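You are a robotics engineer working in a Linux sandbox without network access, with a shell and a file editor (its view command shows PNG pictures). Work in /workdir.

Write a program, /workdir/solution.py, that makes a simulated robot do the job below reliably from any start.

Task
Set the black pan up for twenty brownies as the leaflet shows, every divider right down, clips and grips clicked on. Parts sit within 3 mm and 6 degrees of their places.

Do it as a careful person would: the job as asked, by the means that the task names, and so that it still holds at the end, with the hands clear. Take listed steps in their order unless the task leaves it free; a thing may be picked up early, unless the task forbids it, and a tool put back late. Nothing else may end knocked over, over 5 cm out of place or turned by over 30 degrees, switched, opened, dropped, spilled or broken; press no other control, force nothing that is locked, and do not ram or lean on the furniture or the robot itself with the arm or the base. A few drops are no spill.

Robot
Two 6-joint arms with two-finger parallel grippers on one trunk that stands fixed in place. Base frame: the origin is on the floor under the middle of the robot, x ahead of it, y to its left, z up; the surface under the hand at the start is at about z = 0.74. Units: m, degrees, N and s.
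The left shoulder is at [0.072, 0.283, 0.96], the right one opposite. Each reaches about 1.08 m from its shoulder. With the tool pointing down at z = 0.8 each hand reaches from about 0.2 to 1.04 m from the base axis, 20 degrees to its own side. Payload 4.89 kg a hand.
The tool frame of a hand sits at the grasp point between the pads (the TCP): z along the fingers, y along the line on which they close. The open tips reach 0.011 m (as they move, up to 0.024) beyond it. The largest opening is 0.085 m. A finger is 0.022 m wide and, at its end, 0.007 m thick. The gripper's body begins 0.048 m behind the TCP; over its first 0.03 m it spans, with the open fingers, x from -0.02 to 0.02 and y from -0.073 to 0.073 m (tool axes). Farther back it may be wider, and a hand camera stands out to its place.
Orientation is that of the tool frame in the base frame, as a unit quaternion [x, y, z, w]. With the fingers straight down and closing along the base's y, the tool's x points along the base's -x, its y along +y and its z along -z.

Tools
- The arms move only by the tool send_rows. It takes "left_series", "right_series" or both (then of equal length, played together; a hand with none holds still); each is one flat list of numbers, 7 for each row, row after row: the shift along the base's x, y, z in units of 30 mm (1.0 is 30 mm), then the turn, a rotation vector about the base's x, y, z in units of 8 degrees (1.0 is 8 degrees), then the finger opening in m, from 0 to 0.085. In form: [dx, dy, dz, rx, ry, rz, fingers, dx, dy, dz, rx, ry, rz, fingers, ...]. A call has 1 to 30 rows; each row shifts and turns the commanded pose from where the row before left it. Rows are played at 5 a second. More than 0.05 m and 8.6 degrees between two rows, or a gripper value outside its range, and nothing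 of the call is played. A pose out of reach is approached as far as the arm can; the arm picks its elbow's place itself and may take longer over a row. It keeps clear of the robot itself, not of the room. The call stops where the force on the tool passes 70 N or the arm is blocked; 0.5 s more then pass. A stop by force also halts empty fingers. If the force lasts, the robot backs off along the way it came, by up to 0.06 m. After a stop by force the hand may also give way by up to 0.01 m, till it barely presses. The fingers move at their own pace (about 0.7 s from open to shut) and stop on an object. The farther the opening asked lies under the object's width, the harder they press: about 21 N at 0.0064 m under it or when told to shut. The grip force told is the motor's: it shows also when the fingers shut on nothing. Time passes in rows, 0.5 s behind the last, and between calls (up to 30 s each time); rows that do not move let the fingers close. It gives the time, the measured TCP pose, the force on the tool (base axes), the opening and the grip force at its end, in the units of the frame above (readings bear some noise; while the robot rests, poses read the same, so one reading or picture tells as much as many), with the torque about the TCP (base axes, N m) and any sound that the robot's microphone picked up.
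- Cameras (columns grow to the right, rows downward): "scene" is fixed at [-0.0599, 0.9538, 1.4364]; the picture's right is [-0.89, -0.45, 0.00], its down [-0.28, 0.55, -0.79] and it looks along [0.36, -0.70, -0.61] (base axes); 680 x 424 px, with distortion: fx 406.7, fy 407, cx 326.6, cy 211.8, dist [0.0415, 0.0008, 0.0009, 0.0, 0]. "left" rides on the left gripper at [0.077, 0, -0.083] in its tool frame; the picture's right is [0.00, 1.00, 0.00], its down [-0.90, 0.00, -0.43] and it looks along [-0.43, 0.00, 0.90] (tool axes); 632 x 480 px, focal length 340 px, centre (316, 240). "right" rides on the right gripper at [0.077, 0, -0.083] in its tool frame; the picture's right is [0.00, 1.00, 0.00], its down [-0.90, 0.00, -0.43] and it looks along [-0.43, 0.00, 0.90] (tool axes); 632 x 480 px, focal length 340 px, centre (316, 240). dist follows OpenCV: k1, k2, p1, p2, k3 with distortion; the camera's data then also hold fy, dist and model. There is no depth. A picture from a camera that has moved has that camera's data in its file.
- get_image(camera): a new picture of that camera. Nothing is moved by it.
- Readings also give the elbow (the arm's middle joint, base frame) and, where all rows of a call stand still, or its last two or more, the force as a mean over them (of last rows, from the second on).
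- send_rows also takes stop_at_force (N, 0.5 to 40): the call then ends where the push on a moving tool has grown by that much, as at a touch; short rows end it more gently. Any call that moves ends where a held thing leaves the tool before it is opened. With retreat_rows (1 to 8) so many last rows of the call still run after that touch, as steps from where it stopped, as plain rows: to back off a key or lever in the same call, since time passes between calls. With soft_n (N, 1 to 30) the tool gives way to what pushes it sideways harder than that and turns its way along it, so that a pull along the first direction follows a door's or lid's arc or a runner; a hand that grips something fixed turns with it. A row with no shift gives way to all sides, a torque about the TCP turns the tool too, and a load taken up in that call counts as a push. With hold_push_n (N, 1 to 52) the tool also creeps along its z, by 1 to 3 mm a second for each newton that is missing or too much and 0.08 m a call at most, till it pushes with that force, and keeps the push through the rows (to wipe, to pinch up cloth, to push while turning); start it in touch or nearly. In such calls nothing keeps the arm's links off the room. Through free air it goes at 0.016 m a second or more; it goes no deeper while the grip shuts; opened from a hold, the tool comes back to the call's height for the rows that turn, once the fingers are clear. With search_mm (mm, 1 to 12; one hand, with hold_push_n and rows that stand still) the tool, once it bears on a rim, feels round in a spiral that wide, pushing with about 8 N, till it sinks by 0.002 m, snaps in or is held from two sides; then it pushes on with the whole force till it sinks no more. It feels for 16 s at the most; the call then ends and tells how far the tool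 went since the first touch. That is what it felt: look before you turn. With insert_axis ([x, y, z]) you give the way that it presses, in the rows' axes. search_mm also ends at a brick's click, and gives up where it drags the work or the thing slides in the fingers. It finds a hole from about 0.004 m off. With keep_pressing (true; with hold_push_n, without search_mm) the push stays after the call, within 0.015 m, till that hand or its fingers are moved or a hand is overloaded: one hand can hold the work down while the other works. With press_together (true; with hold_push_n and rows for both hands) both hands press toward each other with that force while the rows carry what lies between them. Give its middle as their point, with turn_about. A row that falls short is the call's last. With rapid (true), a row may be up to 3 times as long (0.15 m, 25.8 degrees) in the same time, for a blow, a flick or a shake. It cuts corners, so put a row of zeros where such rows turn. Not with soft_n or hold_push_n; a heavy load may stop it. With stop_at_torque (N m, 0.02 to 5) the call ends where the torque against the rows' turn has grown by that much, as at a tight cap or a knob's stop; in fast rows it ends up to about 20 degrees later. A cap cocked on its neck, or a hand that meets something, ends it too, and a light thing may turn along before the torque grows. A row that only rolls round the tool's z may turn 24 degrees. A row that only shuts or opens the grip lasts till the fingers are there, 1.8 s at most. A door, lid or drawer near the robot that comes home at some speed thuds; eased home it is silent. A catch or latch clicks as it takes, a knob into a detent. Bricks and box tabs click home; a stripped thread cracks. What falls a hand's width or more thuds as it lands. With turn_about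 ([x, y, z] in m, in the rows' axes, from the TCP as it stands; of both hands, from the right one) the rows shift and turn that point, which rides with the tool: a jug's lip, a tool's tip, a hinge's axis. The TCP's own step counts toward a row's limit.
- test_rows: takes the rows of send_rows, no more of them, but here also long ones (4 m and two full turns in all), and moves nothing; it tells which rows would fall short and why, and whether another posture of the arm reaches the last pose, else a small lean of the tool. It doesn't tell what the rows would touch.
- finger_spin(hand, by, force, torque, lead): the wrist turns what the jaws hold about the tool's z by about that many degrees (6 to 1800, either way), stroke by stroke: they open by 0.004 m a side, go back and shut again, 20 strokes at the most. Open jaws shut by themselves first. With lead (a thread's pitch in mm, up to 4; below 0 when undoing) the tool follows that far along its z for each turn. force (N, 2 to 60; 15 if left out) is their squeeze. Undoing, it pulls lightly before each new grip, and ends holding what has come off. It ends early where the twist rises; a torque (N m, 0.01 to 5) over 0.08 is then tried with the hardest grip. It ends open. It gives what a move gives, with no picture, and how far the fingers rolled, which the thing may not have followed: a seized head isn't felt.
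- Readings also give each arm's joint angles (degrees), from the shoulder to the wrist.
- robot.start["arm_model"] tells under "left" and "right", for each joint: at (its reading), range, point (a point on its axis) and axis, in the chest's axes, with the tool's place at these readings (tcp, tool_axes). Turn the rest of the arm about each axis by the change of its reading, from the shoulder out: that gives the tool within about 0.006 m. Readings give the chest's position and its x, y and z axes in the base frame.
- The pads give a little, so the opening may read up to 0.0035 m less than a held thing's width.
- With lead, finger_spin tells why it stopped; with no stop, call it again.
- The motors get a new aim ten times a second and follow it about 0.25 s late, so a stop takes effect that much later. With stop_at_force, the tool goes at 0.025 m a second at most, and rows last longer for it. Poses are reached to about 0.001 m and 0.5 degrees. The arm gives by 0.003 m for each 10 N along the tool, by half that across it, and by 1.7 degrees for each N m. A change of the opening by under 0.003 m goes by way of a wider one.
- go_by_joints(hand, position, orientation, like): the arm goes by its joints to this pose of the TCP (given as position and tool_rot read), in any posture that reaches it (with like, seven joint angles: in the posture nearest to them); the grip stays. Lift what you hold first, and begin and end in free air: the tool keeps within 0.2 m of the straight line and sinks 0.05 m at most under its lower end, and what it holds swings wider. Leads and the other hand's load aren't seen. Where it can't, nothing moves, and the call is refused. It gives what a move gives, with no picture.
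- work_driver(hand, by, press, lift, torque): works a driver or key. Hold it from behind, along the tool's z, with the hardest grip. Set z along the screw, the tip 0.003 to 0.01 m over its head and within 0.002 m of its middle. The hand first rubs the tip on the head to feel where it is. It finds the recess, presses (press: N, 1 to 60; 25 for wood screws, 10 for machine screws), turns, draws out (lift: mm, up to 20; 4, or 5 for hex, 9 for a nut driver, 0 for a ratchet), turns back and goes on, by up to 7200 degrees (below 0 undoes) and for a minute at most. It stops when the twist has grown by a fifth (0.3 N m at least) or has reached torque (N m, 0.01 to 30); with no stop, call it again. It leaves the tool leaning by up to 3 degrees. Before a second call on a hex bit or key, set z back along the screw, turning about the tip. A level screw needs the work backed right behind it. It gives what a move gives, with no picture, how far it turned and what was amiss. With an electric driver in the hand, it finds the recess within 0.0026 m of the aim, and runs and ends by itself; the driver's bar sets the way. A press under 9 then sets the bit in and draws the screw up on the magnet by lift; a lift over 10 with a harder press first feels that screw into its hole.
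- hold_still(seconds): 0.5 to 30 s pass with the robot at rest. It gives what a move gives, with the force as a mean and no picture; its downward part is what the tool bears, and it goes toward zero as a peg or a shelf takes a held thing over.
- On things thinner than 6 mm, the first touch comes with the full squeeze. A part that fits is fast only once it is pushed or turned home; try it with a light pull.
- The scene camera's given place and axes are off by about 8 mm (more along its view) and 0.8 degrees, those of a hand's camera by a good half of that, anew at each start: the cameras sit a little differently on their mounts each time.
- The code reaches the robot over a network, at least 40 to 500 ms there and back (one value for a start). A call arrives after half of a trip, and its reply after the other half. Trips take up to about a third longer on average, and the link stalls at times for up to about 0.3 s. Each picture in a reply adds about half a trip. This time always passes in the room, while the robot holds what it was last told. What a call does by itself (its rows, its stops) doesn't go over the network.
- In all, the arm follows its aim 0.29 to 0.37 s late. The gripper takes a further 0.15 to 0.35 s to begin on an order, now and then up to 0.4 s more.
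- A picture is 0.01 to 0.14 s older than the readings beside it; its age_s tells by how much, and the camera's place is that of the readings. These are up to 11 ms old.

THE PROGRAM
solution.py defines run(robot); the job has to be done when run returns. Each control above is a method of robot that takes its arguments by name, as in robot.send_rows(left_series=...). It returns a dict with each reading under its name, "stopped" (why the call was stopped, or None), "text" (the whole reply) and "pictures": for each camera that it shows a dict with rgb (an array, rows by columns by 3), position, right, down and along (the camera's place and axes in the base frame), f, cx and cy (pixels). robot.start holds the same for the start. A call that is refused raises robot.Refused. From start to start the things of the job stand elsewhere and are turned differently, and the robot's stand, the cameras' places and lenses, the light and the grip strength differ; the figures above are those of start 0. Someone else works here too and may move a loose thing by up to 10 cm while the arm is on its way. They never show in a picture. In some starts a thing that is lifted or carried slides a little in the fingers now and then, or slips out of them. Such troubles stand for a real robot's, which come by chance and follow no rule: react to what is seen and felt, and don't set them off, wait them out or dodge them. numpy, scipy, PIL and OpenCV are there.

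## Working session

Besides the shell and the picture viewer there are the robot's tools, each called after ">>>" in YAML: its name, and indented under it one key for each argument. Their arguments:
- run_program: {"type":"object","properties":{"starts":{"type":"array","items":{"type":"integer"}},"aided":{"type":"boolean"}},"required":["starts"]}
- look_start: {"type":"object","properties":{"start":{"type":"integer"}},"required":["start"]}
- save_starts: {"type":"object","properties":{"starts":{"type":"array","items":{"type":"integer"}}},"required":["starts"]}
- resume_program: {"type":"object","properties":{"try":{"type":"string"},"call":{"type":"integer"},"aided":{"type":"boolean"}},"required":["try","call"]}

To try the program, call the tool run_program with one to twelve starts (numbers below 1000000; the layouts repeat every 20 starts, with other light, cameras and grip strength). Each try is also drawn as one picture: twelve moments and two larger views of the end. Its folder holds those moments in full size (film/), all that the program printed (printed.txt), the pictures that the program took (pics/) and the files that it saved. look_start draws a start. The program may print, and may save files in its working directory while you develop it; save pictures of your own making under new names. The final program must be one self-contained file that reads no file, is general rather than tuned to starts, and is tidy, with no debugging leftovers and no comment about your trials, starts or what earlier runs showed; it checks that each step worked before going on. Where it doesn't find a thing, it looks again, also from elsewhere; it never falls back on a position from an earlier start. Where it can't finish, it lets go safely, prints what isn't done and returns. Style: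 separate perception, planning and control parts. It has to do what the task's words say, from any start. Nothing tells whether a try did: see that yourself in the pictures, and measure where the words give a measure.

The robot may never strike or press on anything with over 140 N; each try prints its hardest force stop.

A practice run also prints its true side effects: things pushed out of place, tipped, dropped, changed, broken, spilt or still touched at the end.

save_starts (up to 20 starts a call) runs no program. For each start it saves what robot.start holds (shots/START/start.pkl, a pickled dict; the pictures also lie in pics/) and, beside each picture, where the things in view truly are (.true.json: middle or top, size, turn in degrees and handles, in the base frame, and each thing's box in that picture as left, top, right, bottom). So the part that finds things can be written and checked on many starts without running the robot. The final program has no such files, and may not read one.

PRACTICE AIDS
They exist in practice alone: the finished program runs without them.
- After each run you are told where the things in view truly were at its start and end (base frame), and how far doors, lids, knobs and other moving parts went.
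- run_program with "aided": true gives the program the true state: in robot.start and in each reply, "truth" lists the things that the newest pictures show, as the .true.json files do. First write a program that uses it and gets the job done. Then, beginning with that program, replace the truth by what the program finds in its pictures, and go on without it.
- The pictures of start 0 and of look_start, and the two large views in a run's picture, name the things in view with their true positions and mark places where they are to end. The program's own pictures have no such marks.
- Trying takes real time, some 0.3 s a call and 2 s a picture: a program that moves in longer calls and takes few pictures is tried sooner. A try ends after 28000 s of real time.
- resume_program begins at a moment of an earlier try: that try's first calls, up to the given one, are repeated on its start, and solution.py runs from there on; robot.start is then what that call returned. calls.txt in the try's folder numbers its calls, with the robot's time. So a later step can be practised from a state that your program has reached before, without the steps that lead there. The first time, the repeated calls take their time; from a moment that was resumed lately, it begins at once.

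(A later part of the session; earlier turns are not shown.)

```bash
cd /workdir && ls && wc -l src/*.py && cat src/a_geometry.py
```

```text
dev
pics
runs
shots
solution.py
src
start0
  314 src/a_geometry.py
  471 src/b_perception.py
  300 src/c_planning.py
  164 src/d_control.py
  471 src/e_job.py
 1720 total
"""Sets the divided brownie pan up: insert, long and short dividers, rim clips, handle grips.

Parts of this file: geometry, perception, planning, control, and the job that ties them together.
Poses are 4 x 4 matrices in the base frame; lengths are metres and angles degrees.
"""
import functools
import itertools

import cv2
import numpy as np
from scipy.spatial.transform import Rotation

# ======================================================================================
# Geometry
# ======================================================================================

MM = 0.001
TABLE_Z, TABLE_NEAR_EDGE = 0.74, 0.18
HANDS = ('left', 'right')


def pose(x=0.0, y=0.0, z=0.0, yaw=0.0, pitch=0.0, roll=0.0):
    result = np.eye(4)
    result[:3, :3] = Rotation.from_euler('ZYX', [yaw, pitch, roll], degrees=True).as_matrix()
    result[:3, 3] = x, y, z
    return result


def twist(step):
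    """The pose of a shift step[:3] and a rotation vector step[3:] (radians)."""
    result = np.eye(4)
    result[:3, :3] = Rotation.from_rotvec(step[3:]).as_matrix()
    result[:3, 3] = step[:3]
    return result


def untwist(frame):
    return np.r_[frame[:3, 3], Rotation.from_matrix(frame[:3, :3]).as_rotvec()]


def inverse(frame):
    result = np.eye(4)
    result[:3, :3] = frame[:3, :3].T
    result[:3, 3] = -frame[:3, 3] @ frame[:3, :3]
    return result


def apply(frame, points):
    return np.asarray(points) @ frame[:3, :3].T + frame[:3, 3]


def raised(frame, height):
    return pose(z=height) @ frame


def heading(frame):
    return np.degrees(np.arctan2(frame[1, 0], frame[0, 0]))


def tilt(frame):
    return np.degrees(np.arccos(np.clip(frame[2, 2], -1, 1)))


def standing(frame):
    return tilt(frame) < 0.5 and abs(frame[2, 3] - TABLE_Z) < 0.5 * MM


def distance(a, b):
    return np.linalg.norm(a[:3, 3] - b[:3, 3])


def angle(a, b):
    return np.degrees(np.linalg.norm(untwist(inverse(a) @ b)[3:]))


def wrap(degrees, period=360.0):
    return (degrees + period / 2) % period - period / 2


HALF_TURN = pose(yaw=180)
FINGERS_DOWN = pose(pitch=180)


def box(x0, x1, y0, y1, z0, z1):
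    """Low and high corner of a box that is given in millimetres."""
    return np.sort(np.array([[x0, y0, z0], [x1, y1, z1]]) * MM, axis=0)


def corners(boxes):
    pick = np.array(list(itertools.product((0, 1), repeat=3)))
    return boxes[:, pick, np.arange(3)]


def lowest(boxes, frame):
    return apply(frame, corners(boxes))[..., 2].min()


def box_edges(boxes):
    pairs = [(a, a | bit) for a in range(8) for bit in (1, 2, 4) if not a & bit]
    return corners(boxes)[:, pairs].reshape(-1, 2, 3)


def sample(segments, spacing):
    """Points along the segments, and the unit direction at each."""
    points, directions = [], []
    for start, end in segments:
        length = np.linalg.norm(end - start)
        count = max(1, round(length / spacing))
        points.append(start + np.outer((np.arange(count) + 0.5) / count, end - start))
        directions.append(np.tile((end - start) / length, (count, 1)))
    return np.vstack(points), np.vstack(directions)


def path(*points):
    """Segments through points that are given in millimetres."""
    points = np.array(points) * MM
    return list(zip(points[:-1], points[1:]))


def first_hit(origin, rays, boxes):
    """For each ray, the multiple of it at which it first meets one of the boxes."""
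    steps = (boxes[None] - origin) / np.where(np.abs(rays) < 1e-12, 1e-12, rays)[:, None, None, :]
    enter, leave = steps.min(2).max(2), steps.max(2).min(2)
    return np.where((enter < leave) & (leave > 0), enter, np.inf).min(1)


class Shape:
    """A thing as boxes in its own frame: origin under its middle, x along it, z up.

    outline: the edges that show from any side above it; patches: points that show its colour;
    slits: points in its notches or its groove, each between two points on the metal or plastic beside it.
    """

    def __init__(self, name, colour, boxes, outline, patches, slits=(), spacing=4 * MM, upright_edges=True):
        self.name, self.colour, self.boxes = name, colour, np.array(boxes)
        edges = box_edges(self.boxes)
        lengths = np.abs(edges[:, 1] - edges[:, 0])
        keep = (lengths.max(1) > 6 * MM) & (upright_edges | (lengths[:, 2] == 0))
        self.points, self.directions = sample(edges[keep], spacing)
        self.lines = np.concatenate([edges, outline])
        self.outline = sample(outline, sum(np.linalg.norm(b - a) for a, b in outline) / 64)
        self.patches, self.slits = np.array(patches) * MM, np.array(slits) * MM
        self.corners = corners(self.boxes).reshape(-1, 3)
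        self.low, self.high = self.corners.min(0), self.corners.max(0)
        self.middle, self.size = (self.low + self.high) / 2, self.high - self.low


def pan_shape():
    boxes, outline = [box(-123.7, 123.7, -97.7, 97.7, 4.5, 7)], []
    for s in (1, -1):
        boxes += [box(-123.7, 123.7, 94.7 * s, 97.7 * s, 4.5, 56.2), box(120.7 * s, 123.7 * s, -97.7, 97.7, 4.5, 56.2),
                  box(123.7 * s, 163.6 * s, -45.1, 45.1, 45.6, 47.6), box(150.8 * s, 154 * s, -40, 40, 47.6, 55.5)]
        outline += path((124 * s, 45, 47), (164 * s, 45, 47), (164 * s, -45, 47), (124 * s, -45, 47))
        outline += path((124, 45 * s, 56), (124, 98 * s, 56), (-124, 98 * s, 56), (-124, 45 * s, 56))
    patches = [(x, y, 45) for x in (-110, -50, 50, 110) for y in (-92, 92)]
    patches += [(x, y, 47) for x in (-145, -132, 132, 145) for y in (-25, 25)]
    return Shape('pan', 'black', boxes, outline, patches, upright_edges=False)


def insert_shape():
    boxes, outline = [box(-119, 119, -93, 93, 0, 3)], []
    for s in (1, -1):
        boxes += [box(116 * s, 119 * s, -93, 93, 0, 42), box(116 * s, 119 * s, -26, 26, 42, 80)]
        outline += path((-116, 93 * s, 2), (116, 93 * s, 2)) + path((118 * s, -26, 80), (118 * s, 26, 80))
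        outline += path((118, 93 * s, 2), (118, 93 * s, 42), (118, 26 * s, 42))
        outline += path((-118, 93 * s, 2), (-118, 93 * s, 42), (-118, 26 * s, 42))
    return Shape('insert', 'steel', boxes, outline, [(x, y, 3) for x in (-80, -27, 27, 80) for y in (-65, 0, 65)])


def holder_shape():
    cuts = [-118] + [y + side for y in HOLDER_ROWS for side in (-2, 2)] + [118]
    boxes = [box(-80, 80, -118, 118, 0, 8)]
    boxes += [box(53 * s, 63 * s, a, b, 8, 22) for s in (1, -1) for a, b in zip(cuts[::2], cuts[1::2])]
    outline = path((80, 118, 6), (-80, 118, 6), (-80, -118, 6), (80, -118, 6), (80, 118, 6))
    patches = [(x, y, 12) for x in (-65, 0, 65) for y in (-110, -50, 0, 50, 110)]
    return Shape('holder', 'wood', boxes, outline, patches)


def leaflet_shape():
    """The leaning board as a flight of steps; it is known by its lower row of panels and their drawings."""
    def on_board(across, up):
        return across, -96.5 + up * np.sin(np.radians(27)), up * np.cos(np.radians(27))

    boxes = [box(-210, 210, on_board(0, up)[1], 96.5, on_board(0, up)[2], on_board(0, up + 33)[2]) for up in range(0, 297, 33)]
    lines = [[(-201, up), (201, up)] for up in (11, 146)] + [[(x, 11), (x, 146)] for x in np.linspace(-201, 201, 5)]
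    lines.append([(113, 38), (185, 38), (185, 96), (113, 96), (113, 38)])
    outline = [segment for line in lines for segment in path(*(on_board(*point) for point in line))]
    patches = [on_board(x + dx, up + dz) for x, up in ((-152, 60), (-53, 60), (48, 76), (149, 67))
               for dx, dz in ((-28, 0), (28, 0), (0, 16), (0, -16))]
    return Shape('leaflet', 'ink', boxes, outline, patches, spacing=50 * MM)


def divider_shape(name, colour, half, notches, notched, whole):
    """A plate that is whole between the heights `whole` and has its notches between those of `notched`."""
    cuts = [-half] + [x + side for x in notches for side in (-1.5, 1.5)] + [half]
    boxes = [box(-half, half, -1, 1, *whole)] + [box(a, b, -1, 1, *notched) for a, b in zip(cuts[::2], cuts[1::2])]
    outline = path((-half, 0, 0), (half, 0, 0), (half, 0, 40), (-half, 0, 40), (-half, 0, 0))
    patches = [(x * half, 0, z) for x in (-0.85, -0.4, 0.4, 0.85) for z in (10, 30)]
    slits = [[(x + side, 0, notched[0] + z) for side in (-5, 0, 5)] for x in notches for z in (5, 10, 15)]
    return Shape(name, colour, boxes, outline, patches, slits, spacing=3 * MM)


def block_shape(name, colour, half_length, half_width, height):
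    """A clip or a grip; the narrower top box stands for its rounded shoulders."""
    x, y, z = half_length, half_width, height
    boxes = [box(-x, x, -y, y, 0, z - 2), box(-x, x, 2 - y, y - 2, z - 2, z)]
    outline = path((x, y, z / 2), (-x, y, z / 2), (-x, -y, z / 2), (x, -y, z / 2), (x, y, z / 2))
    stations = np.linspace(-0.8, 0.8, 5) * x
    slits = [[(along, side, 0) for side in (2.5 - y, 0, y - 2.5)] for along in stations]
    return Shape(name, colour, boxes, outline, [(along, 0, z / 2) for along in stations], slits, spacing=2 * MM)


LONG_ROWS, SHORT_ROWS, HOLDER_ROWS = (46, 0, -46), (-69, -23, 23, 69), range(-99, 100, 33)
PAN, INSERT, HOLDER, LEAFLET = pan_shape(), insert_shape(), holder_shape(), leaflet_shape()
LONG = divider_shape('long divider', 'steel', 115, SHORT_ROWS, (20, 40), (0, 20))
SHORT = divider_shape('short divider', 'brass', 92, sorted(LONG_ROWS), (0, 20), (20, 40))
CLIP = block_shape('rim clip', 'teal', 29, 10, 16)
GRIP = block_shape('handle grip', 'red', 42, 11, 18)
DIVIDERS, BLOCKS = (LONG, SHORT), (CLIP, GRIP)


def tip_reach(opening):
    """How far the fingertips reach beyond the TCP; they swing back as they open."""
    return np.interp(opening, [0, 0.02, 0.04, 0.06, 0.085], [0.024, 0.0237, 0.0222, 0.0187, 0.011])


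@functools.lru_cache(maxsize=256)
def gripper_boxes(opening):
    """Fingers, linkage, body, camera and wrist in the tool frame."""
    gap, tip = opening / MM / 2, tip_reach(opening) / MM
    boxes = [box(-38, 38, -45, 45, -135, -65), box(-55, 55, -55, 55, -300, -135), box(55, 105, -25, 25, -125, -85)]
    for s in (1, -1):
        boxes += [box(-11, 11, gap * s, (gap + 8) * s, tip - 8, tip),
                  box(-11, 11, gap * s, (gap + 14) * s, tip - 40, tip - 8),
                  box(-14, 14, gap * s, (gap + 30) * s, tip - 58, tip - 37),
                  box(-20, 20, (gap * 0.6 + 3) * s, (gap * 0.5 + 52) * s, -78, tip - 56)]
    return np.array(boxes)


def gap(boxes, frame, other_boxes, other_frame):
    """At least how far two sets of boxes are apart; below zero they overlap by that much."""
    ours, theirs = frame[:3, :3].T, other_frame[:3, :3].T
    axes = np.vstack([ours, theirs, np.cross(ours[:, None], theirs[None]).reshape(-1, 3)])
    lengths = np.linalg.norm(axes, axis=1)
    axes = axes[lengths > 0.01] / lengths[lengths > 0.01, None]

    def spans(which, where):
        return apply(where, which.mean(1)) @ axes.T, (which[:, 1] - which[:, 0]) / 2 @ np.abs(axes @ where[:3, :3]).T

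    (middles, halves), (other_middles, other_halves) = spans(boxes, frame), spans(other_boxes, other_frame)
    return (np.abs(middles[:, None] - other_middles) - halves[:, None] - other_halves).max(2).min()


def nearest_turn(frame, like):
    """All things here look the same after half a turn; gives the pose that is nearer to `like`."""
    return min(frame, frame @ HALF_TURN, key=lambda variant: angle(variant, like))


class Thing:
    """A thing in the room. `on` is the thing that it sits in and moves with; a lost one has to be looked for."""

    def __init__(self, shape):
        self.shape, self.pose, self.on, self.lost = shape, None, None, True
        self.searches, self.failed_grasps = 0, []

    @property
    def middle(self):
        return apply(self.pose, self.shape.middle)

    @property
    def known(self):
        return not self.lost and (self.on is None or self.on.known)


class World:
    """Where the things are believed to be."""

    def __init__(self):
        shapes = [PAN, HOLDER, INSERT] + [LONG] * 3 + [SHORT] * 4 + [CLIP, GRIP] * 2 + [LEAFLET]
        self.things = [Thing(shape) for shape in shapes]
        self.pan, self.holder, self.insert, *_, self.leaflet = self.things
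        self.worktop = None

    def note_worktop(self):
        """Takes the rectangle that the standing things span as a part of the table that is sure to be there."""
        points = np.vstack([apply(frame, shape.corners) for shape, frame in self.others() if standing(frame)])
        self.worktop = points.min(0)[:2], points.max(0)[:2]

    def on_worktop(self, shape, frame):
        points = apply(frame, shape.corners)[:, :2]
        return (points > self.worktop[0]).all() and (points < self.worktop[1]).all()

    def put(self, thing, frame):
        for other in self.things:
            if other.on is thing:
                self.put(other, frame @ inverse(thing.pose) @ other.pose)
        thing.pose, thing.lost = frame, False

    def others(self, *without):
        return [(thing.shape, thing.pose) for thing in self.things if thing not in without and thing.known]

    def room(self, boxes, frame, *without):
        """At least how far the boxes are from the things, up to 5 cm."""
        points = apply(frame, corners(boxes).reshape(-1, 3))
        low, high, result = points.min(0), points.max(0), 0.05
        for shape, where in self.others(*without):
            theirs = apply(where, shape.corners)
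            if max((theirs.min(0) - high).max(), (low - theirs.max(0)).max()) < result:
                result = min(result, gap(boxes, frame, shape.boxes, where))
        return result

    def clearance(self, boxes, frame, *without):
        """Like `room`, but the table counts too."""
        return min(self.room(boxes, frame, *without), lowest(boxes, frame) - TABLE_Z)
```

```bash
cd /workdir && cat src/b_perception.py
```

```text
# ======================================================================================
# Perception
# ======================================================================================

CAMERA_TILT = 25.5
CAMERA_IN_TOOL = pose(0.077, 0, -0.083, pitch=-CAMERA_TILT) @ pose(yaw=90)
ORIENTATIONS = 8
HIDDEN_SLITS = 0.08


def freedom(x, y, z, roll, pitch, yaw):
    """How far a pose may be off along (mm) and about (degrees) its own axes."""
    return np.r_[np.array([x, y, z]) * MM, np.radians([roll, pitch, yaw])]


STANDING = freedom(20, 20, 0.01, 0.005, 0.005, 20)
ANY_WAY = freedom(20, 20, 20, 20, 20, 20)
BARELY = freedom(0.7, 0.7, 0.3, 0.1, 0.1, 0.3)
IN_ITS_BASE = freedom(2, 2, 0.01, 0.005, 0.005, 1)
IN_THE_FINGERS = freedom(8, 0.7, 8, 1, 6, 0.5)
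MOUNT_PLAY = freedom(4, 4, 4, 0.5, 0.5, 0.5)


def orientation(along):
    """Which of the orientations an edge has that runs this way in a picture."""
    return np.round(np.arctan2(along[..., 0], -along[..., 1]) * ORIENTATIONS / np.pi).astype(int) % ORIENTATIONS


class Camera:
    """What is learnt about one hand's camera: its seat on the mount and its colour of the table."""

    def __init__(self):
        self.mount = np.eye(4)
        self.white = None


class View:
    """One picture of a hand's camera, with the pose of the tool that took it."""

    def __init__(self, camera, picture, tcp, opening, other_hand):
        self.camera = camera
        self.focal = np.array([picture['f'], picture.get('fy', picture['f'])])
        self.centre = np.array([picture['cx'], picture['cy']]) - 0.5
        rgb = np.asarray(picture['rgb'], np.float32)
        if picture.get('dist') is not None:
            matrix = np.array([[self.focal[0], 0, self.centre[0]], [0, self.focal[1], self.centre[1]], [0, 0, 1]])
            rgb = cv2.undistort(rgb, matrix, np.array(picture['dist'], float))
        axes = Rotation.from_matrix(np.array([picture['right'], picture['down'], picture['along']]).T)
        self.tool = pose(*tcp)
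        self.tool[:3, :3] = axes.as_matrix() @ CAMERA_IN_TOOL[:3, :3].T
        self.size = np.array(rgb.shape[1::-1])
        self.blind = self._mask([(self.tool, gripper_boxes(opening)[3:]), other_hand])
        if camera.white is None:
            pixels = rgb[~self.blind]
            low, high = np.percentile(pixels.sum(1), (50, 85))
            camera.white = np.median(pixels[(pixels.sum(1) >= low) & (pixels.sum(1) <= high)], axis=0)
        self.rgb = cv2.GaussianBlur(rgb, (0, 0), 0.5) / camera.white
        self.familiar = np.zeros((ORIENTATIONS, *self.size[::-1]), np.uint8)
        self._signals, self._responses = {}, {}

    @property
    def eye(self):
        return self.tool @ CAMERA_IN_TOOL @ self.camera.mount

    def project(self, points):
        local = apply(inverse(self.eye), points)
        return local[..., :2] / np.maximum(local[..., 2:], 1e-3) * self.focal + self.centre, local[..., 2]

    def rays(self, pixels):
        return np.c_[(pixels - self.centre) / self.focal, np.ones(len(pixels))] @ self.eye[:3, :3].T

    def shows(self, pixels, depths, border=4):
        inside = (depths > 0.02) & (pixels > border).all(-1) & (pixels < self.size - 1 - border).all(-1)
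        return inside & ~self.at(self.blind, pixels)

    def at(self, image, pixels, *layer):
        index = np.clip(pixels + 0.5, 0, self.size - 1).astype(np.int32)
        return image[(*layer, index[..., 1], index[..., 0])]

    def _mask(self, bodies, margin=4):
        mask = np.zeros(self.size[::-1], np.uint8)
        for frame, boxes in bodies:
            for points in corners(boxes):
                pixels, depths = self.project(apply(frame, points))
                if (depths > 0.005).sum() >= 3:
                    cv2.fillConvexPoly(mask, cv2.convexHull(pixels[depths > 0.005].astype(np.int32)), 1)
        return cv2.dilate(mask, np.ones((2 * margin + 1,) * 2, np.uint8)) > 0

    def discount(self, others):
        """Keeps the edges of things whose places are known out of later searches."""
        self.familiar[:], self._responses = 0, {}
        for shape, frame in others:
            pixels, depths = self.project(apply(frame, shape.lines))
            for start, end in pixels[(depths > 0.02).all(1)]:
                for layer in orientation(end - start) + np.arange(-1, 2):
                    cv2.line(self.familiar[layer % ORIENTATIONS], np.rint(start).astype(int), np.rint(end).astype(int), 1, 4)

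    def signal(self, colour):
        """An image that is high on things of this colour. Steel mirrors, so it has none of its own."""
        if colour not in self._signals:
            r, g, b = np.moveaxis(self.rgb, 2, 0)
            excess = {'teal': (g, r), 'red': (r, g), 'brass': (g, b), 'wood': (r, b)}
            if colour in excess:
                more, less = excess[colour]
                image = np.clip((more - less) / (more + less + 0.1) / 0.3, 0, 1)[..., None]
            else:
                image = 1 - self.rgb.mean(2, keepdims=True) if colour == 'black' else self.rgb
            self._signals[colour] = np.ascontiguousarray(image, np.float32)
        return self._signals[colour]

    def likeness(self, colour):
        """From 0 to 1, how much each pixel looks like the colour."""
        key = 'like ' + colour
        if key not in self._signals:
            r, g, b = np.moveaxis(cv2.GaussianBlur(self.rgb, (0, 0), 1.0), 2, 0)
            light = (r + g + b) / 3
            grey = np.maximum(np.abs(r - b), np.abs(r - g)) / (light + 0.15) < 0.25
            self._signals[key] = {
                'black': grey & (light < 0.45),
                'steel': grey & (light > 0.22),
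                'ink': light < 0.8 * cv2.dilate(light, np.ones((41, 41), np.uint8)),
                'teal': (g > 1.25 * r + 0.02) & (b > 1.15 * r),
                'red': (r > 1.6 * g + 0.03) & (b > 0.55 * g),
                'brass': (g > 1.5 * b + 0.02) & (r > g) & (r < 1.6 * g),
                'wood': (r > 1.35 * b + 0.02) & (r < 1.75 * g),
            }[colour].astype(np.float32)
        return self._signals[key]

    def edge_strength(self, colour, reach, pixels, along):
        """From 0 to 1, how strongly edges that run `along` show within `reach` of the pixels."""
        if (colour, reach) not in self._responses:
            image = cv2.GaussianBlur(self.signal(colour), (0, 0), 0.8).reshape(*self.size[::-1], -1)
            gy, gx = np.gradient(image, axis=(0, 1))
            best = (gx ** 2 + gy ** 2).argmax(2)[..., None]
            gx, gy = (np.take_along_axis(g, best, 2)[..., 0] for g in (gx, gy))
            strength = np.clip(np.hypot(gx, gy) / (0.03 if colour in ('steel', 'ink') else 0.08), 0, 1) * ~self.blind
            direction = np.arctan2(gy, gx)
            disc = cv2.getStructuringElement(cv2.MORPH_ELLIPSE, (2 * reach - 1,) * 2)
            layers = [strength * np.cos(direction - k * np.pi / ORIENTATIONS) ** 16 * (1 - 0.8 * self.familiar[k])
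                      for k in range(ORIENTATIONS)]
            layers = [cv2.GaussianBlur(cv2.dilate(layer.astype(np.float32), disc), (0, 0), reach / 2) for layer in layers]
            self._responses[colour, reach] = np.rint(255 * np.array(layers)).astype(np.uint8)
        return self.at(self._responses[colour, reach], pixels, orientation(along)) / np.float32(255)


def contour(view, shape, frame, others):
    """The points of the shape's edges at which, in this view, it ends against something else.

    Gives the points (shape's frame), their pixels, and the normals that point off the shape.
    """
    points = apply(frame, shape.points)
    pixels, depths = view.project(points)
    along = view.project(points + shape.directions @ frame[:3, :3].T * MM)[0] - pixels
    length = np.linalg.norm(along, axis=1)
    keep = view.shows(pixels, depths) & (length * depths > 0.3 * MM * view.focal[0])
    index, pixels, depths = np.flatnonzero(keep), pixels[keep], depths[keep]
    normals = along[keep][:, ::-1] * [-1, 1] / length[keep, None]

    def depth(boxes, where, offset):
        return first_hit(apply(inverse(where), view.eye[:3, 3]), view.rays(pixels + offset * normals) @ where[:3, :3], boxes)

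    plus, minus = depth(shape.boxes, frame, 0.1), depth(shape.boxes, frame, -0.1)
    normals = np.where((plus > minus)[:, None], normals, -normals)
    keep = (np.abs(np.minimum(plus, minus) - depths) < 2 * MM) & np.isinf(np.maximum(plus, minus))
    index, pixels, depths, normals = index[keep], pixels[keep], depths[keep], normals[keep]
    keep = np.isinf(depth(shape.boxes, frame, 2.0))
    for other, where in others:
        keep &= np.minimum(depth(other.boxes, where, 1.5), depth(other.boxes, where, -1.5)) > depths - 1.5 * MM
    return shape.points[index[keep]], pixels[keep], normals[keep]


def edge_offsets(view, colour, pixels, normals, reach):
    """How far along each normal the picture's edge lies (NaN for none); near and strong edges win."""
    step = 0.25
    offsets = np.arange(-reach - 1.25, reach + 1.3, step)
    sideways = normals[:, ::-1] * [-1, 1]
    profile = 0
    for shift in (-1.5, 0, 1.5):
        grid = (pixels[:, None] + offsets[:, None] * normals[:, None] + shift * sideways[:, None]).astype(np.float32)
        values = cv2.remap(view.signal(colour), grid[..., 0], grid[..., 1], cv2.INTER_CUBIC, borderMode=cv2.BORDER_REPLICATE)
        profile = profile + values.reshape(len(pixels), len(offsets), -1) / 3
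    drop = profile[:, :-6] - profile[:, 6:]
    slope = np.sqrt((drop ** 2).mean(2)) if colour == 'steel' else np.maximum(drop[..., 0], 0)
    offsets = offsets[4:-4]
    before, here, after = slope[:, :-2], slope[:, 1:-1], slope[:, 2:]
    peak = (here >= before) & (here > after) & (here > (0.025 if colour == 'steel' else 0.06))
    merit = np.where(peak, np.sqrt(here) * np.exp(-(offsets / reach) ** 2), 0)
    rows, best = np.arange(len(pixels)), merit.argmax(1)
    a, b, c = before[rows, best], here[rows, best], after[rows, best]
    return np.where(merit[rows, best] > 0, offsets[best] + step / 2 * (a - c) / np.minimum(a - 2 * b + c, -1e-9), np.nan)


class Fit:
    """A fitted pose, the share of the expected edge points that show, their number, and its uncertainty."""

    def __init__(self, frame, support, count, spread):
        self.pose, self.support, self.count, self.spread = frame, support, count, spread

    def holds(self, support=0.6, count=30):
        return self.support >= support and self.count >= count


def fit(views, shape, frame, play=STANDING, others=(), reaches=(8, 5, 3, 2, 2), calibrate=False):
    """Moves the shape till its contour lies on the pictures' edges.

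    With `calibrate` the cameras' mounts are fitted along with it.
    """
    cameras = list({id(view.camera): view.camera for view in views}.values()) if calibrate else []
    prior = 1 / np.concatenate([play, [0.4]] + [MOUNT_PLAY] * len(cameras)) ** 2
    guess, swell, support, count, information = frame, 0.0, 0.0, 0, np.diag(prior)
    for reach in reaches:
        matches, count = [], 0
        for view in views:
            points, pixels, normals = contour(view, shape, frame, others)
            if len(points):
                offsets = edge_offsets(view, shape.colour, pixels + swell * normals, normals, reach) + swell
                found = np.isfinite(offsets)
                matches.append((view, points[found], (pixels + offsets[:, None] * normals)[found], normals[found]))
                count += len(points)
        if sum(len(match[1]) for match in matches) < 6:
            return Fit(guess, 0.0, count, play)
        for _ in range(4):
            rows, misses = [], []
            for view, points, targets, normals in matches:
                local = apply(inverse(view.eye) @ frame, points)
                pull = normals * view.focal / local[:, 2:]
                pull = np.c_[pull, -(pull * local[:, :2]).sum(1) / local[:, 2]]
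                on_shape = pull @ view.eye[:3, :3].T @ frame[:3, :3]
                on_mount = -np.c_[pull, np.cross(local, pull)]
                rows.append(np.hstack([on_shape, np.cross(points, on_shape), np.ones((len(points), 1))]
                                      + [on_mount * (camera is view.camera) for camera in cameras]))
                misses.append(((targets - view.project(apply(frame, points))[0]) * normals).sum(1) - swell)
            rows, misses = np.vstack(rows), np.concatenate(misses)
            weights = 0.5 / (1 + (misses / max(0.5, reach / 4)) ** 2)
            state = np.concatenate([untwist(inverse(guess) @ frame), [swell]] + [untwist(c.mount) for c in cameras])
            information = rows.T @ (rows * weights[:, None]) + np.diag(prior)
            step = np.linalg.solve(information, rows.T @ (weights * misses) - prior * state)
            frame, swell = frame @ twist(step[:6]), float(np.clip(swell + step[6], -1.2, 1.2))
            for camera, change in zip(cameras, step[7:].reshape(-1, 6)):
                camera.mount = camera.mount @ twist(change)
        support = (np.abs(misses) < 1.2).sum() / count
    return Fit(frame, support, count, np.sqrt(np.diag(np.linalg.inv(information))[:6]))


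def rate(views, shape, frames, reach):
    """For many poses at once, how well the shape's colour and outline show there (0 to 1)."""
    points, directions = shape.outline
    scores = []

    def project(view, chunk, model):
        relative = (inverse(view.eye) @ chunk).astype(np.float32)
        local = model.astype(np.float32) @ relative[:, :3, :3].transpose(0, 2, 1) + relative[:, None, :3, 3]
        pixels = local[..., :2] / np.maximum(local[..., 2:], 1e-3) * np.float32(view.focal) + np.float32(view.centre)
        return pixels, view.shows(pixels, local[..., 2])

    for chunk in np.array_split(frames, 1 + len(frames) // 3000):
        total = count = 0
        for view in views:
            pixels, seen = project(view, chunk, shape.patches)
            total, count = total + (view.at(view.likeness(shape.colour), pixels) * seen).sum(1), count + seen.sum(1)
        score = (total + 0.2) / (count + 0.5)
        likely = score > 0.4
        total = count = 0
        for view in views:
            pixels, seen = project(view, chunk[likely], points)
            along = project(view, chunk[likely], points + directions * 5 * MM)[0] - pixels
            total, count = total + (view.edge_strength(shape.colour, reach, pixels, along) * seen).sum(1), count + seen.sum(1)
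        score[likely] *= total / np.maximum(count + 4, 0.7 * len(points))
        scores.append(score * likely)
    return np.concatenate(scores)


def distinct(frames, scores, shape, number, apart, allowed=None):
    """The best-rated poses that differ from each other; half a turn makes no difference."""
    extent = np.diag(shape.size) / 2
    chosen = []
    for index in np.argsort(-scores)[:3000]:
        middle, axes = apply(frames[index], shape.middle), extent @ frames[index][:3, :3].T
        if all(np.linalg.norm(middle - m) + np.minimum(np.linalg.norm(axes - a, axis=1), np.linalg.norm(axes + a, axis=1)).max()
               > apart for _, m, a in chosen) and (allowed is None or allowed(frames[index])):
            chosen.append((index, middle, axes))
            if len(chosen) == number:
                break
    return frames[[index for index, _, _ in chosen]]


def climb(views, shape, frame, play, random):
    """Improves a pose by trying ever smaller changes. Gives the pose and its rating."""
    free = (play > freedom(1, 1, 1, 1, 1, 1)) * np.r_[[1.0] * 3, np.minimum(1 / shape.size.max() * 2, [40] * 3)]
    for reach, size in ((6, 6 * MM), (6, 4 * MM), (4, 3 * MM), (2, 2 * MM), (2, 1 * MM)):
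        steps = random.normal(size=(40 * np.count_nonzero(free), 6)) * free * size
        steps[0] = 0
        changes = np.tile(np.eye(4), (len(steps), 1, 1))
        changes[:, :3, :3], changes[:, :3, 3] = Rotation.from_rotvec(steps[:, 3:]).as_matrix(), steps[:, :3]
        scores = rate(views, shape, frame @ changes, reach)
        frame = frame @ changes[scores.argmax()]
    return frame, scores.max()


def search(views, shape, frames, play=STANDING, others=(), number=8, allowed=None):
    """Looks for the shape at and near these poses. Gives (rating, fit) pairs, the best first."""
    if not len(frames):
        return []
    random, found = np.random.default_rng(0), []
    for frame in distinct(frames, rate(views, shape, frames, 6), shape, number, 0.02, allowed):
        frame, _ = climb(views, shape, frame, play, random)
        result = fit(views, shape, frame, play, others, reaches=(4, 3, 2, 2))
        found.append((rate(views, shape, result.pose[None], 2)[0], result))
    return sorted(found, key=lambda pair: -pair[0] * pair[1].support)


def standing_poses(views, shape, centre, radius, turn=180):
    """Upright poses on the table round a place, wherever the views show some of the shape's colour."""
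    size = shape.size.max()
    step = np.clip(size / 20, 5 * MM, 12 * MM)
    line = np.arange(-radius, radius + step / 2, step)
    places = np.stack(np.meshgrid(line + centre[0], line + centre[1], [TABLE_Z]), -1).reshape(-1, 3)
    likely = np.zeros(len(places), bool)
    for view in views:
        pixels, depths = view.project(places + [0, 0, shape.patches[:, 2].mean()])
        near = cv2.dilate(view.likeness(shape.colour), np.ones((5, 5), np.uint8))
        likely |= view.shows(pixels, depths) & (view.at(near, pixels) > 0) | (size > 0.1) & view.at(view.blind, pixels)
    turns = np.array([pose(yaw=yaw) for yaw in np.arange(0, turn, np.degrees(2 * step / size))])
    frames = np.tile(turns, (likely.sum(), 1, 1))
    frames[:, :3, 3] = np.repeat(places[likely], len(turns), axis=0)
    return frames


def straight_edges(views, colour, centre, radius, number=60):
    """Straight edges in space near a place that several views agree on, as pairs of end points."""
    heights = TABLE_Z + np.arange(0, 0.12, 0.006)
    lows, highs = (grid.ravel() for grid in np.meshgrid(*[np.arange(len(heights))] * 2))
    shares = np.linspace(0.1, 0.9, 7)[:, None]
    found = []
    for source in views:
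        image = np.clip(source.signal(colour).mean(2) * 170, 0, 255).astype(np.uint8)
        segments = cv2.createLineSegmentDetector().detect(image)[0]
        for ends in () if segments is None else segments.reshape(-1, 2, 2):
            length, rays, eye = np.linalg.norm(ends[1] - ends[0]), source.rays(ends), source.eye[:3, 3]
            known = source.at(source.familiar, ends[0] * (1 - shares) + ends[1] * shares, orientation(ends[1] - ends[0]))
            if length < 18 or rays[:, 2].max() > -0.2 or known.mean() > 0.7:
                continue
            first, last = (eye + np.outer(heights - eye[2], ray / ray[2]) for ray in rays)
            if np.linalg.norm((first[5] + last[5])[:2] / 2 - centre[:2]) > radius:
                continue
            points, score = first[lows, None] * (1 - shares) + last[highs, None] * shares, 0
            for view in views:
                pixels, depths = view.project(points)
                strength = view.edge_strength(colour, 2, pixels, pixels[:, -1:] - pixels[:, :1])
                score = score + np.where(view.shows(pixels, depths), strength, 0.3).mean(1)
            best = (score - 0.01 * np.abs(lows - highs)).argmax()
            found.append((score[best] + length / 400, first[lows[best]], last[highs[best]]))
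    return [ends for _, *ends in sorted(found, key=lambda edge: -edge[0])[:number]]


def fallen_poses(views, shape, centre, radius):
    """Poses of a part, lying any way round a place, that put one of its long edges on an edge in the views."""
    frames = [np.empty((0, 4, 4))]
    for ends in straight_edges(views, shape.colour, centre, radius + shape.size[0] / 4):
        for first, last in (ends, ends[::-1]) if shape is INSERT else (ends,):
            x, y, z = last - first
            line = pose(*(first + last) / 2, np.degrees(np.arctan2(y, x)), np.degrees(np.arctan2(-z, np.hypot(x, y))))
            slack = max(0.005, shape.size[0] - np.linalg.norm(last - first)) / 2
            rolls = np.array([line @ pose(roll=roll) for roll in (range(-40, 41, 4) if shape is INSERT else range(0, 360, 15))])
            frames += [rolls @ pose(shift, shape.high[1]) for shift in np.linspace(-slack, slack, 3 + int(slack / 0.006))]
    frames = np.concatenate(frames)
    return frames[np.linalg.norm(frames[:, :2, 3] - centre[:2], axis=1) < radius]


def slit_contrast(views, shape, frame):
    """How clearly the notches or the groove show where this pose has them; None if they face away."""
    contrasts = []
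    for view in views:
        pixels, depths = view.project(apply(frame, shape.slits))
        to_eye = apply(inverse(frame), view.eye[:3, 3])
        facing = abs(to_eye[1]) if shape in DIVIDERS else -to_eye[2]
        seen = view.shows(pixels, depths).all(1) & view.at(view.likeness(shape.colour), pixels[:, ::2]).all(1)
        if facing > 0.3 * np.linalg.norm(to_eye) and seen.any():
            before, middle, after = np.log(view.at(view.rgb, pixels[seen]) + 0.05).transpose(1, 0, 2)
            ridge = np.abs(middle - (before + after) / 2) - np.abs(before - after) / 2
            contrasts.append(np.maximum(ridge, 0).mean())
    return np.mean(contrasts) if contrasts else None


def right_way_round(views, world, thing, frame):
    """Of the fits that fill about the same space, the one that rests best and has its slits where they show."""
    shape, candidates = thing.shape, []
    for roll in (0, 180) if shape in DIVIDERS else (0, 90, 180, 270):
        rolled = frame @ pose(*shape.middle, roll=roll) @ pose(*-shape.middle)
        result = fit(views, shape, rolled, ANY_WAY, world.others(thing), reaches=(4, 3, 2, 2))
        contrast = slit_contrast(views, shape, result.pose)
        unrest = abs(world.clearance(shape.boxes, result.pose, thing)) / 0.025 if shape in BLOCKS else 0
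        candidates.append(((HIDDEN_SLITS if contrast is None else contrast) + 0.5 * result.support - unrest, result))
    return max(candidates, key=lambda pair: pair[0])[1]


def best_fit(views, shape, frame, play, others):
    """The best fit near a pose that may be a centimetre off."""
    fits = [fit(views, shape, frame, play, others, reaches=(4, 3, 2, 2))]
    if fits[0].support < 0.85:
        fits += [fit(views, shape, frame, play, others, reaches=(12, 8, 5, 3, 2, 2))]
        fits += [result for _, result in search(views, shape, frame[None], play, others)]
    return max(fits, key=lambda result: result.support)


def recognise(views, world, thing, frames, play):
    """The fit, at or near one of these poses, at which the thing shows and can rest; None if there is none.

    A clip or a grip may overlap what it rests on by the depth of its groove.
    """
    def rests(frame, slack=4 * MM):
        overlap = 9 * MM if thing.shape in BLOCKS else 4 * MM
        clearance = world.clearance(thing.shape.boxes, frame, thing)
        return frame[0, 3] > TABLE_NEAR_EDGE and -overlap - slack < clearance < 5 * MM + slack

    for rating, result in search(views, thing.shape, frames, play, world.others(thing), 10, rests):
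        if rating > 0.2 and result.holds() and rests(result.pose, 0):
            return result
    return None


def standing_pose(views, world, thing, centre, radius):
    """The pose of a thing that stands on the table round a place; None if it doesn't show."""
    result = recognise(views, world, thing, standing_poses(views, thing.shape, centre, radius), STANDING)
    return result and result.pose


def any_pose(views, world, thing, centre, radius, likely=()):
    """The pose of a part that lies any way round a place; None if it doesn't show.

    One of the `likely` poses, or standing on the table, is preferred where it fits about as well.
    """
    shape, others = thing.shape, world.others(thing)
    for view in views:
        view.discount(others)
    frames = np.concatenate([poses(views, shape, centre, radius) for poses in (fallen_poses, standing_poses)])
    result = recognise(views, world, thing, frames, ANY_WAY)
    if result is None:
        return None
    if shape is not INSERT:
        result = right_way_round(views, world, thing, result.pose)
    upright = pose(*result.pose[:2, 3], TABLE_Z, heading(result.pose))
    for frame, play in [(frame, BARELY) for frame in likely] + [(upright, STANDING)]:
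        frame = nearest_turn(frame, result.pose)
        if distance(frame, result.pose) < 0.012 and angle(frame, result.pose) < 15:
            simple = fit(views, shape, frame, play, others, reaches=(3, 2, 2))
            if simple.support > result.support - 0.1:
                return simple.pose if play is STANDING else frame
    return result.pose


def leaflet_pose(views):
    """Where the leaflet stands, facing the robot; None if it doesn't show."""
    frames = np.array([pose(x, y, TABLE_Z, yaw) for x, y, yaw in itertools.product(
        np.arange(0.55, 1.05, 0.015), np.arange(-0.25, 0.55, 0.015), np.arange(-114, -65, 6))])
    random = np.random.default_rng(0)
    found = [climb(views, LEAFLET, frame, STANDING, random)
             for frame in distinct(frames, rate(views, LEAFLET, frames, 6), LEAFLET, 4, 0.04)]
    frame, rating = max(found, key=lambda pair: pair[1])
    return frame if rating > 0.45 else None


def brassiness(views, frame):
    """How much brass shows where a short divider at this pose would be."""
    shares = []
    for view in views:
        pixels, depths = view.project(apply(frame, SHORT.patches))
        shares += list(view.at(view.likeness('brass'), pixels)[view.shows(pixels, depths)])
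    return np.mean(shares) if shares else 0.0
```

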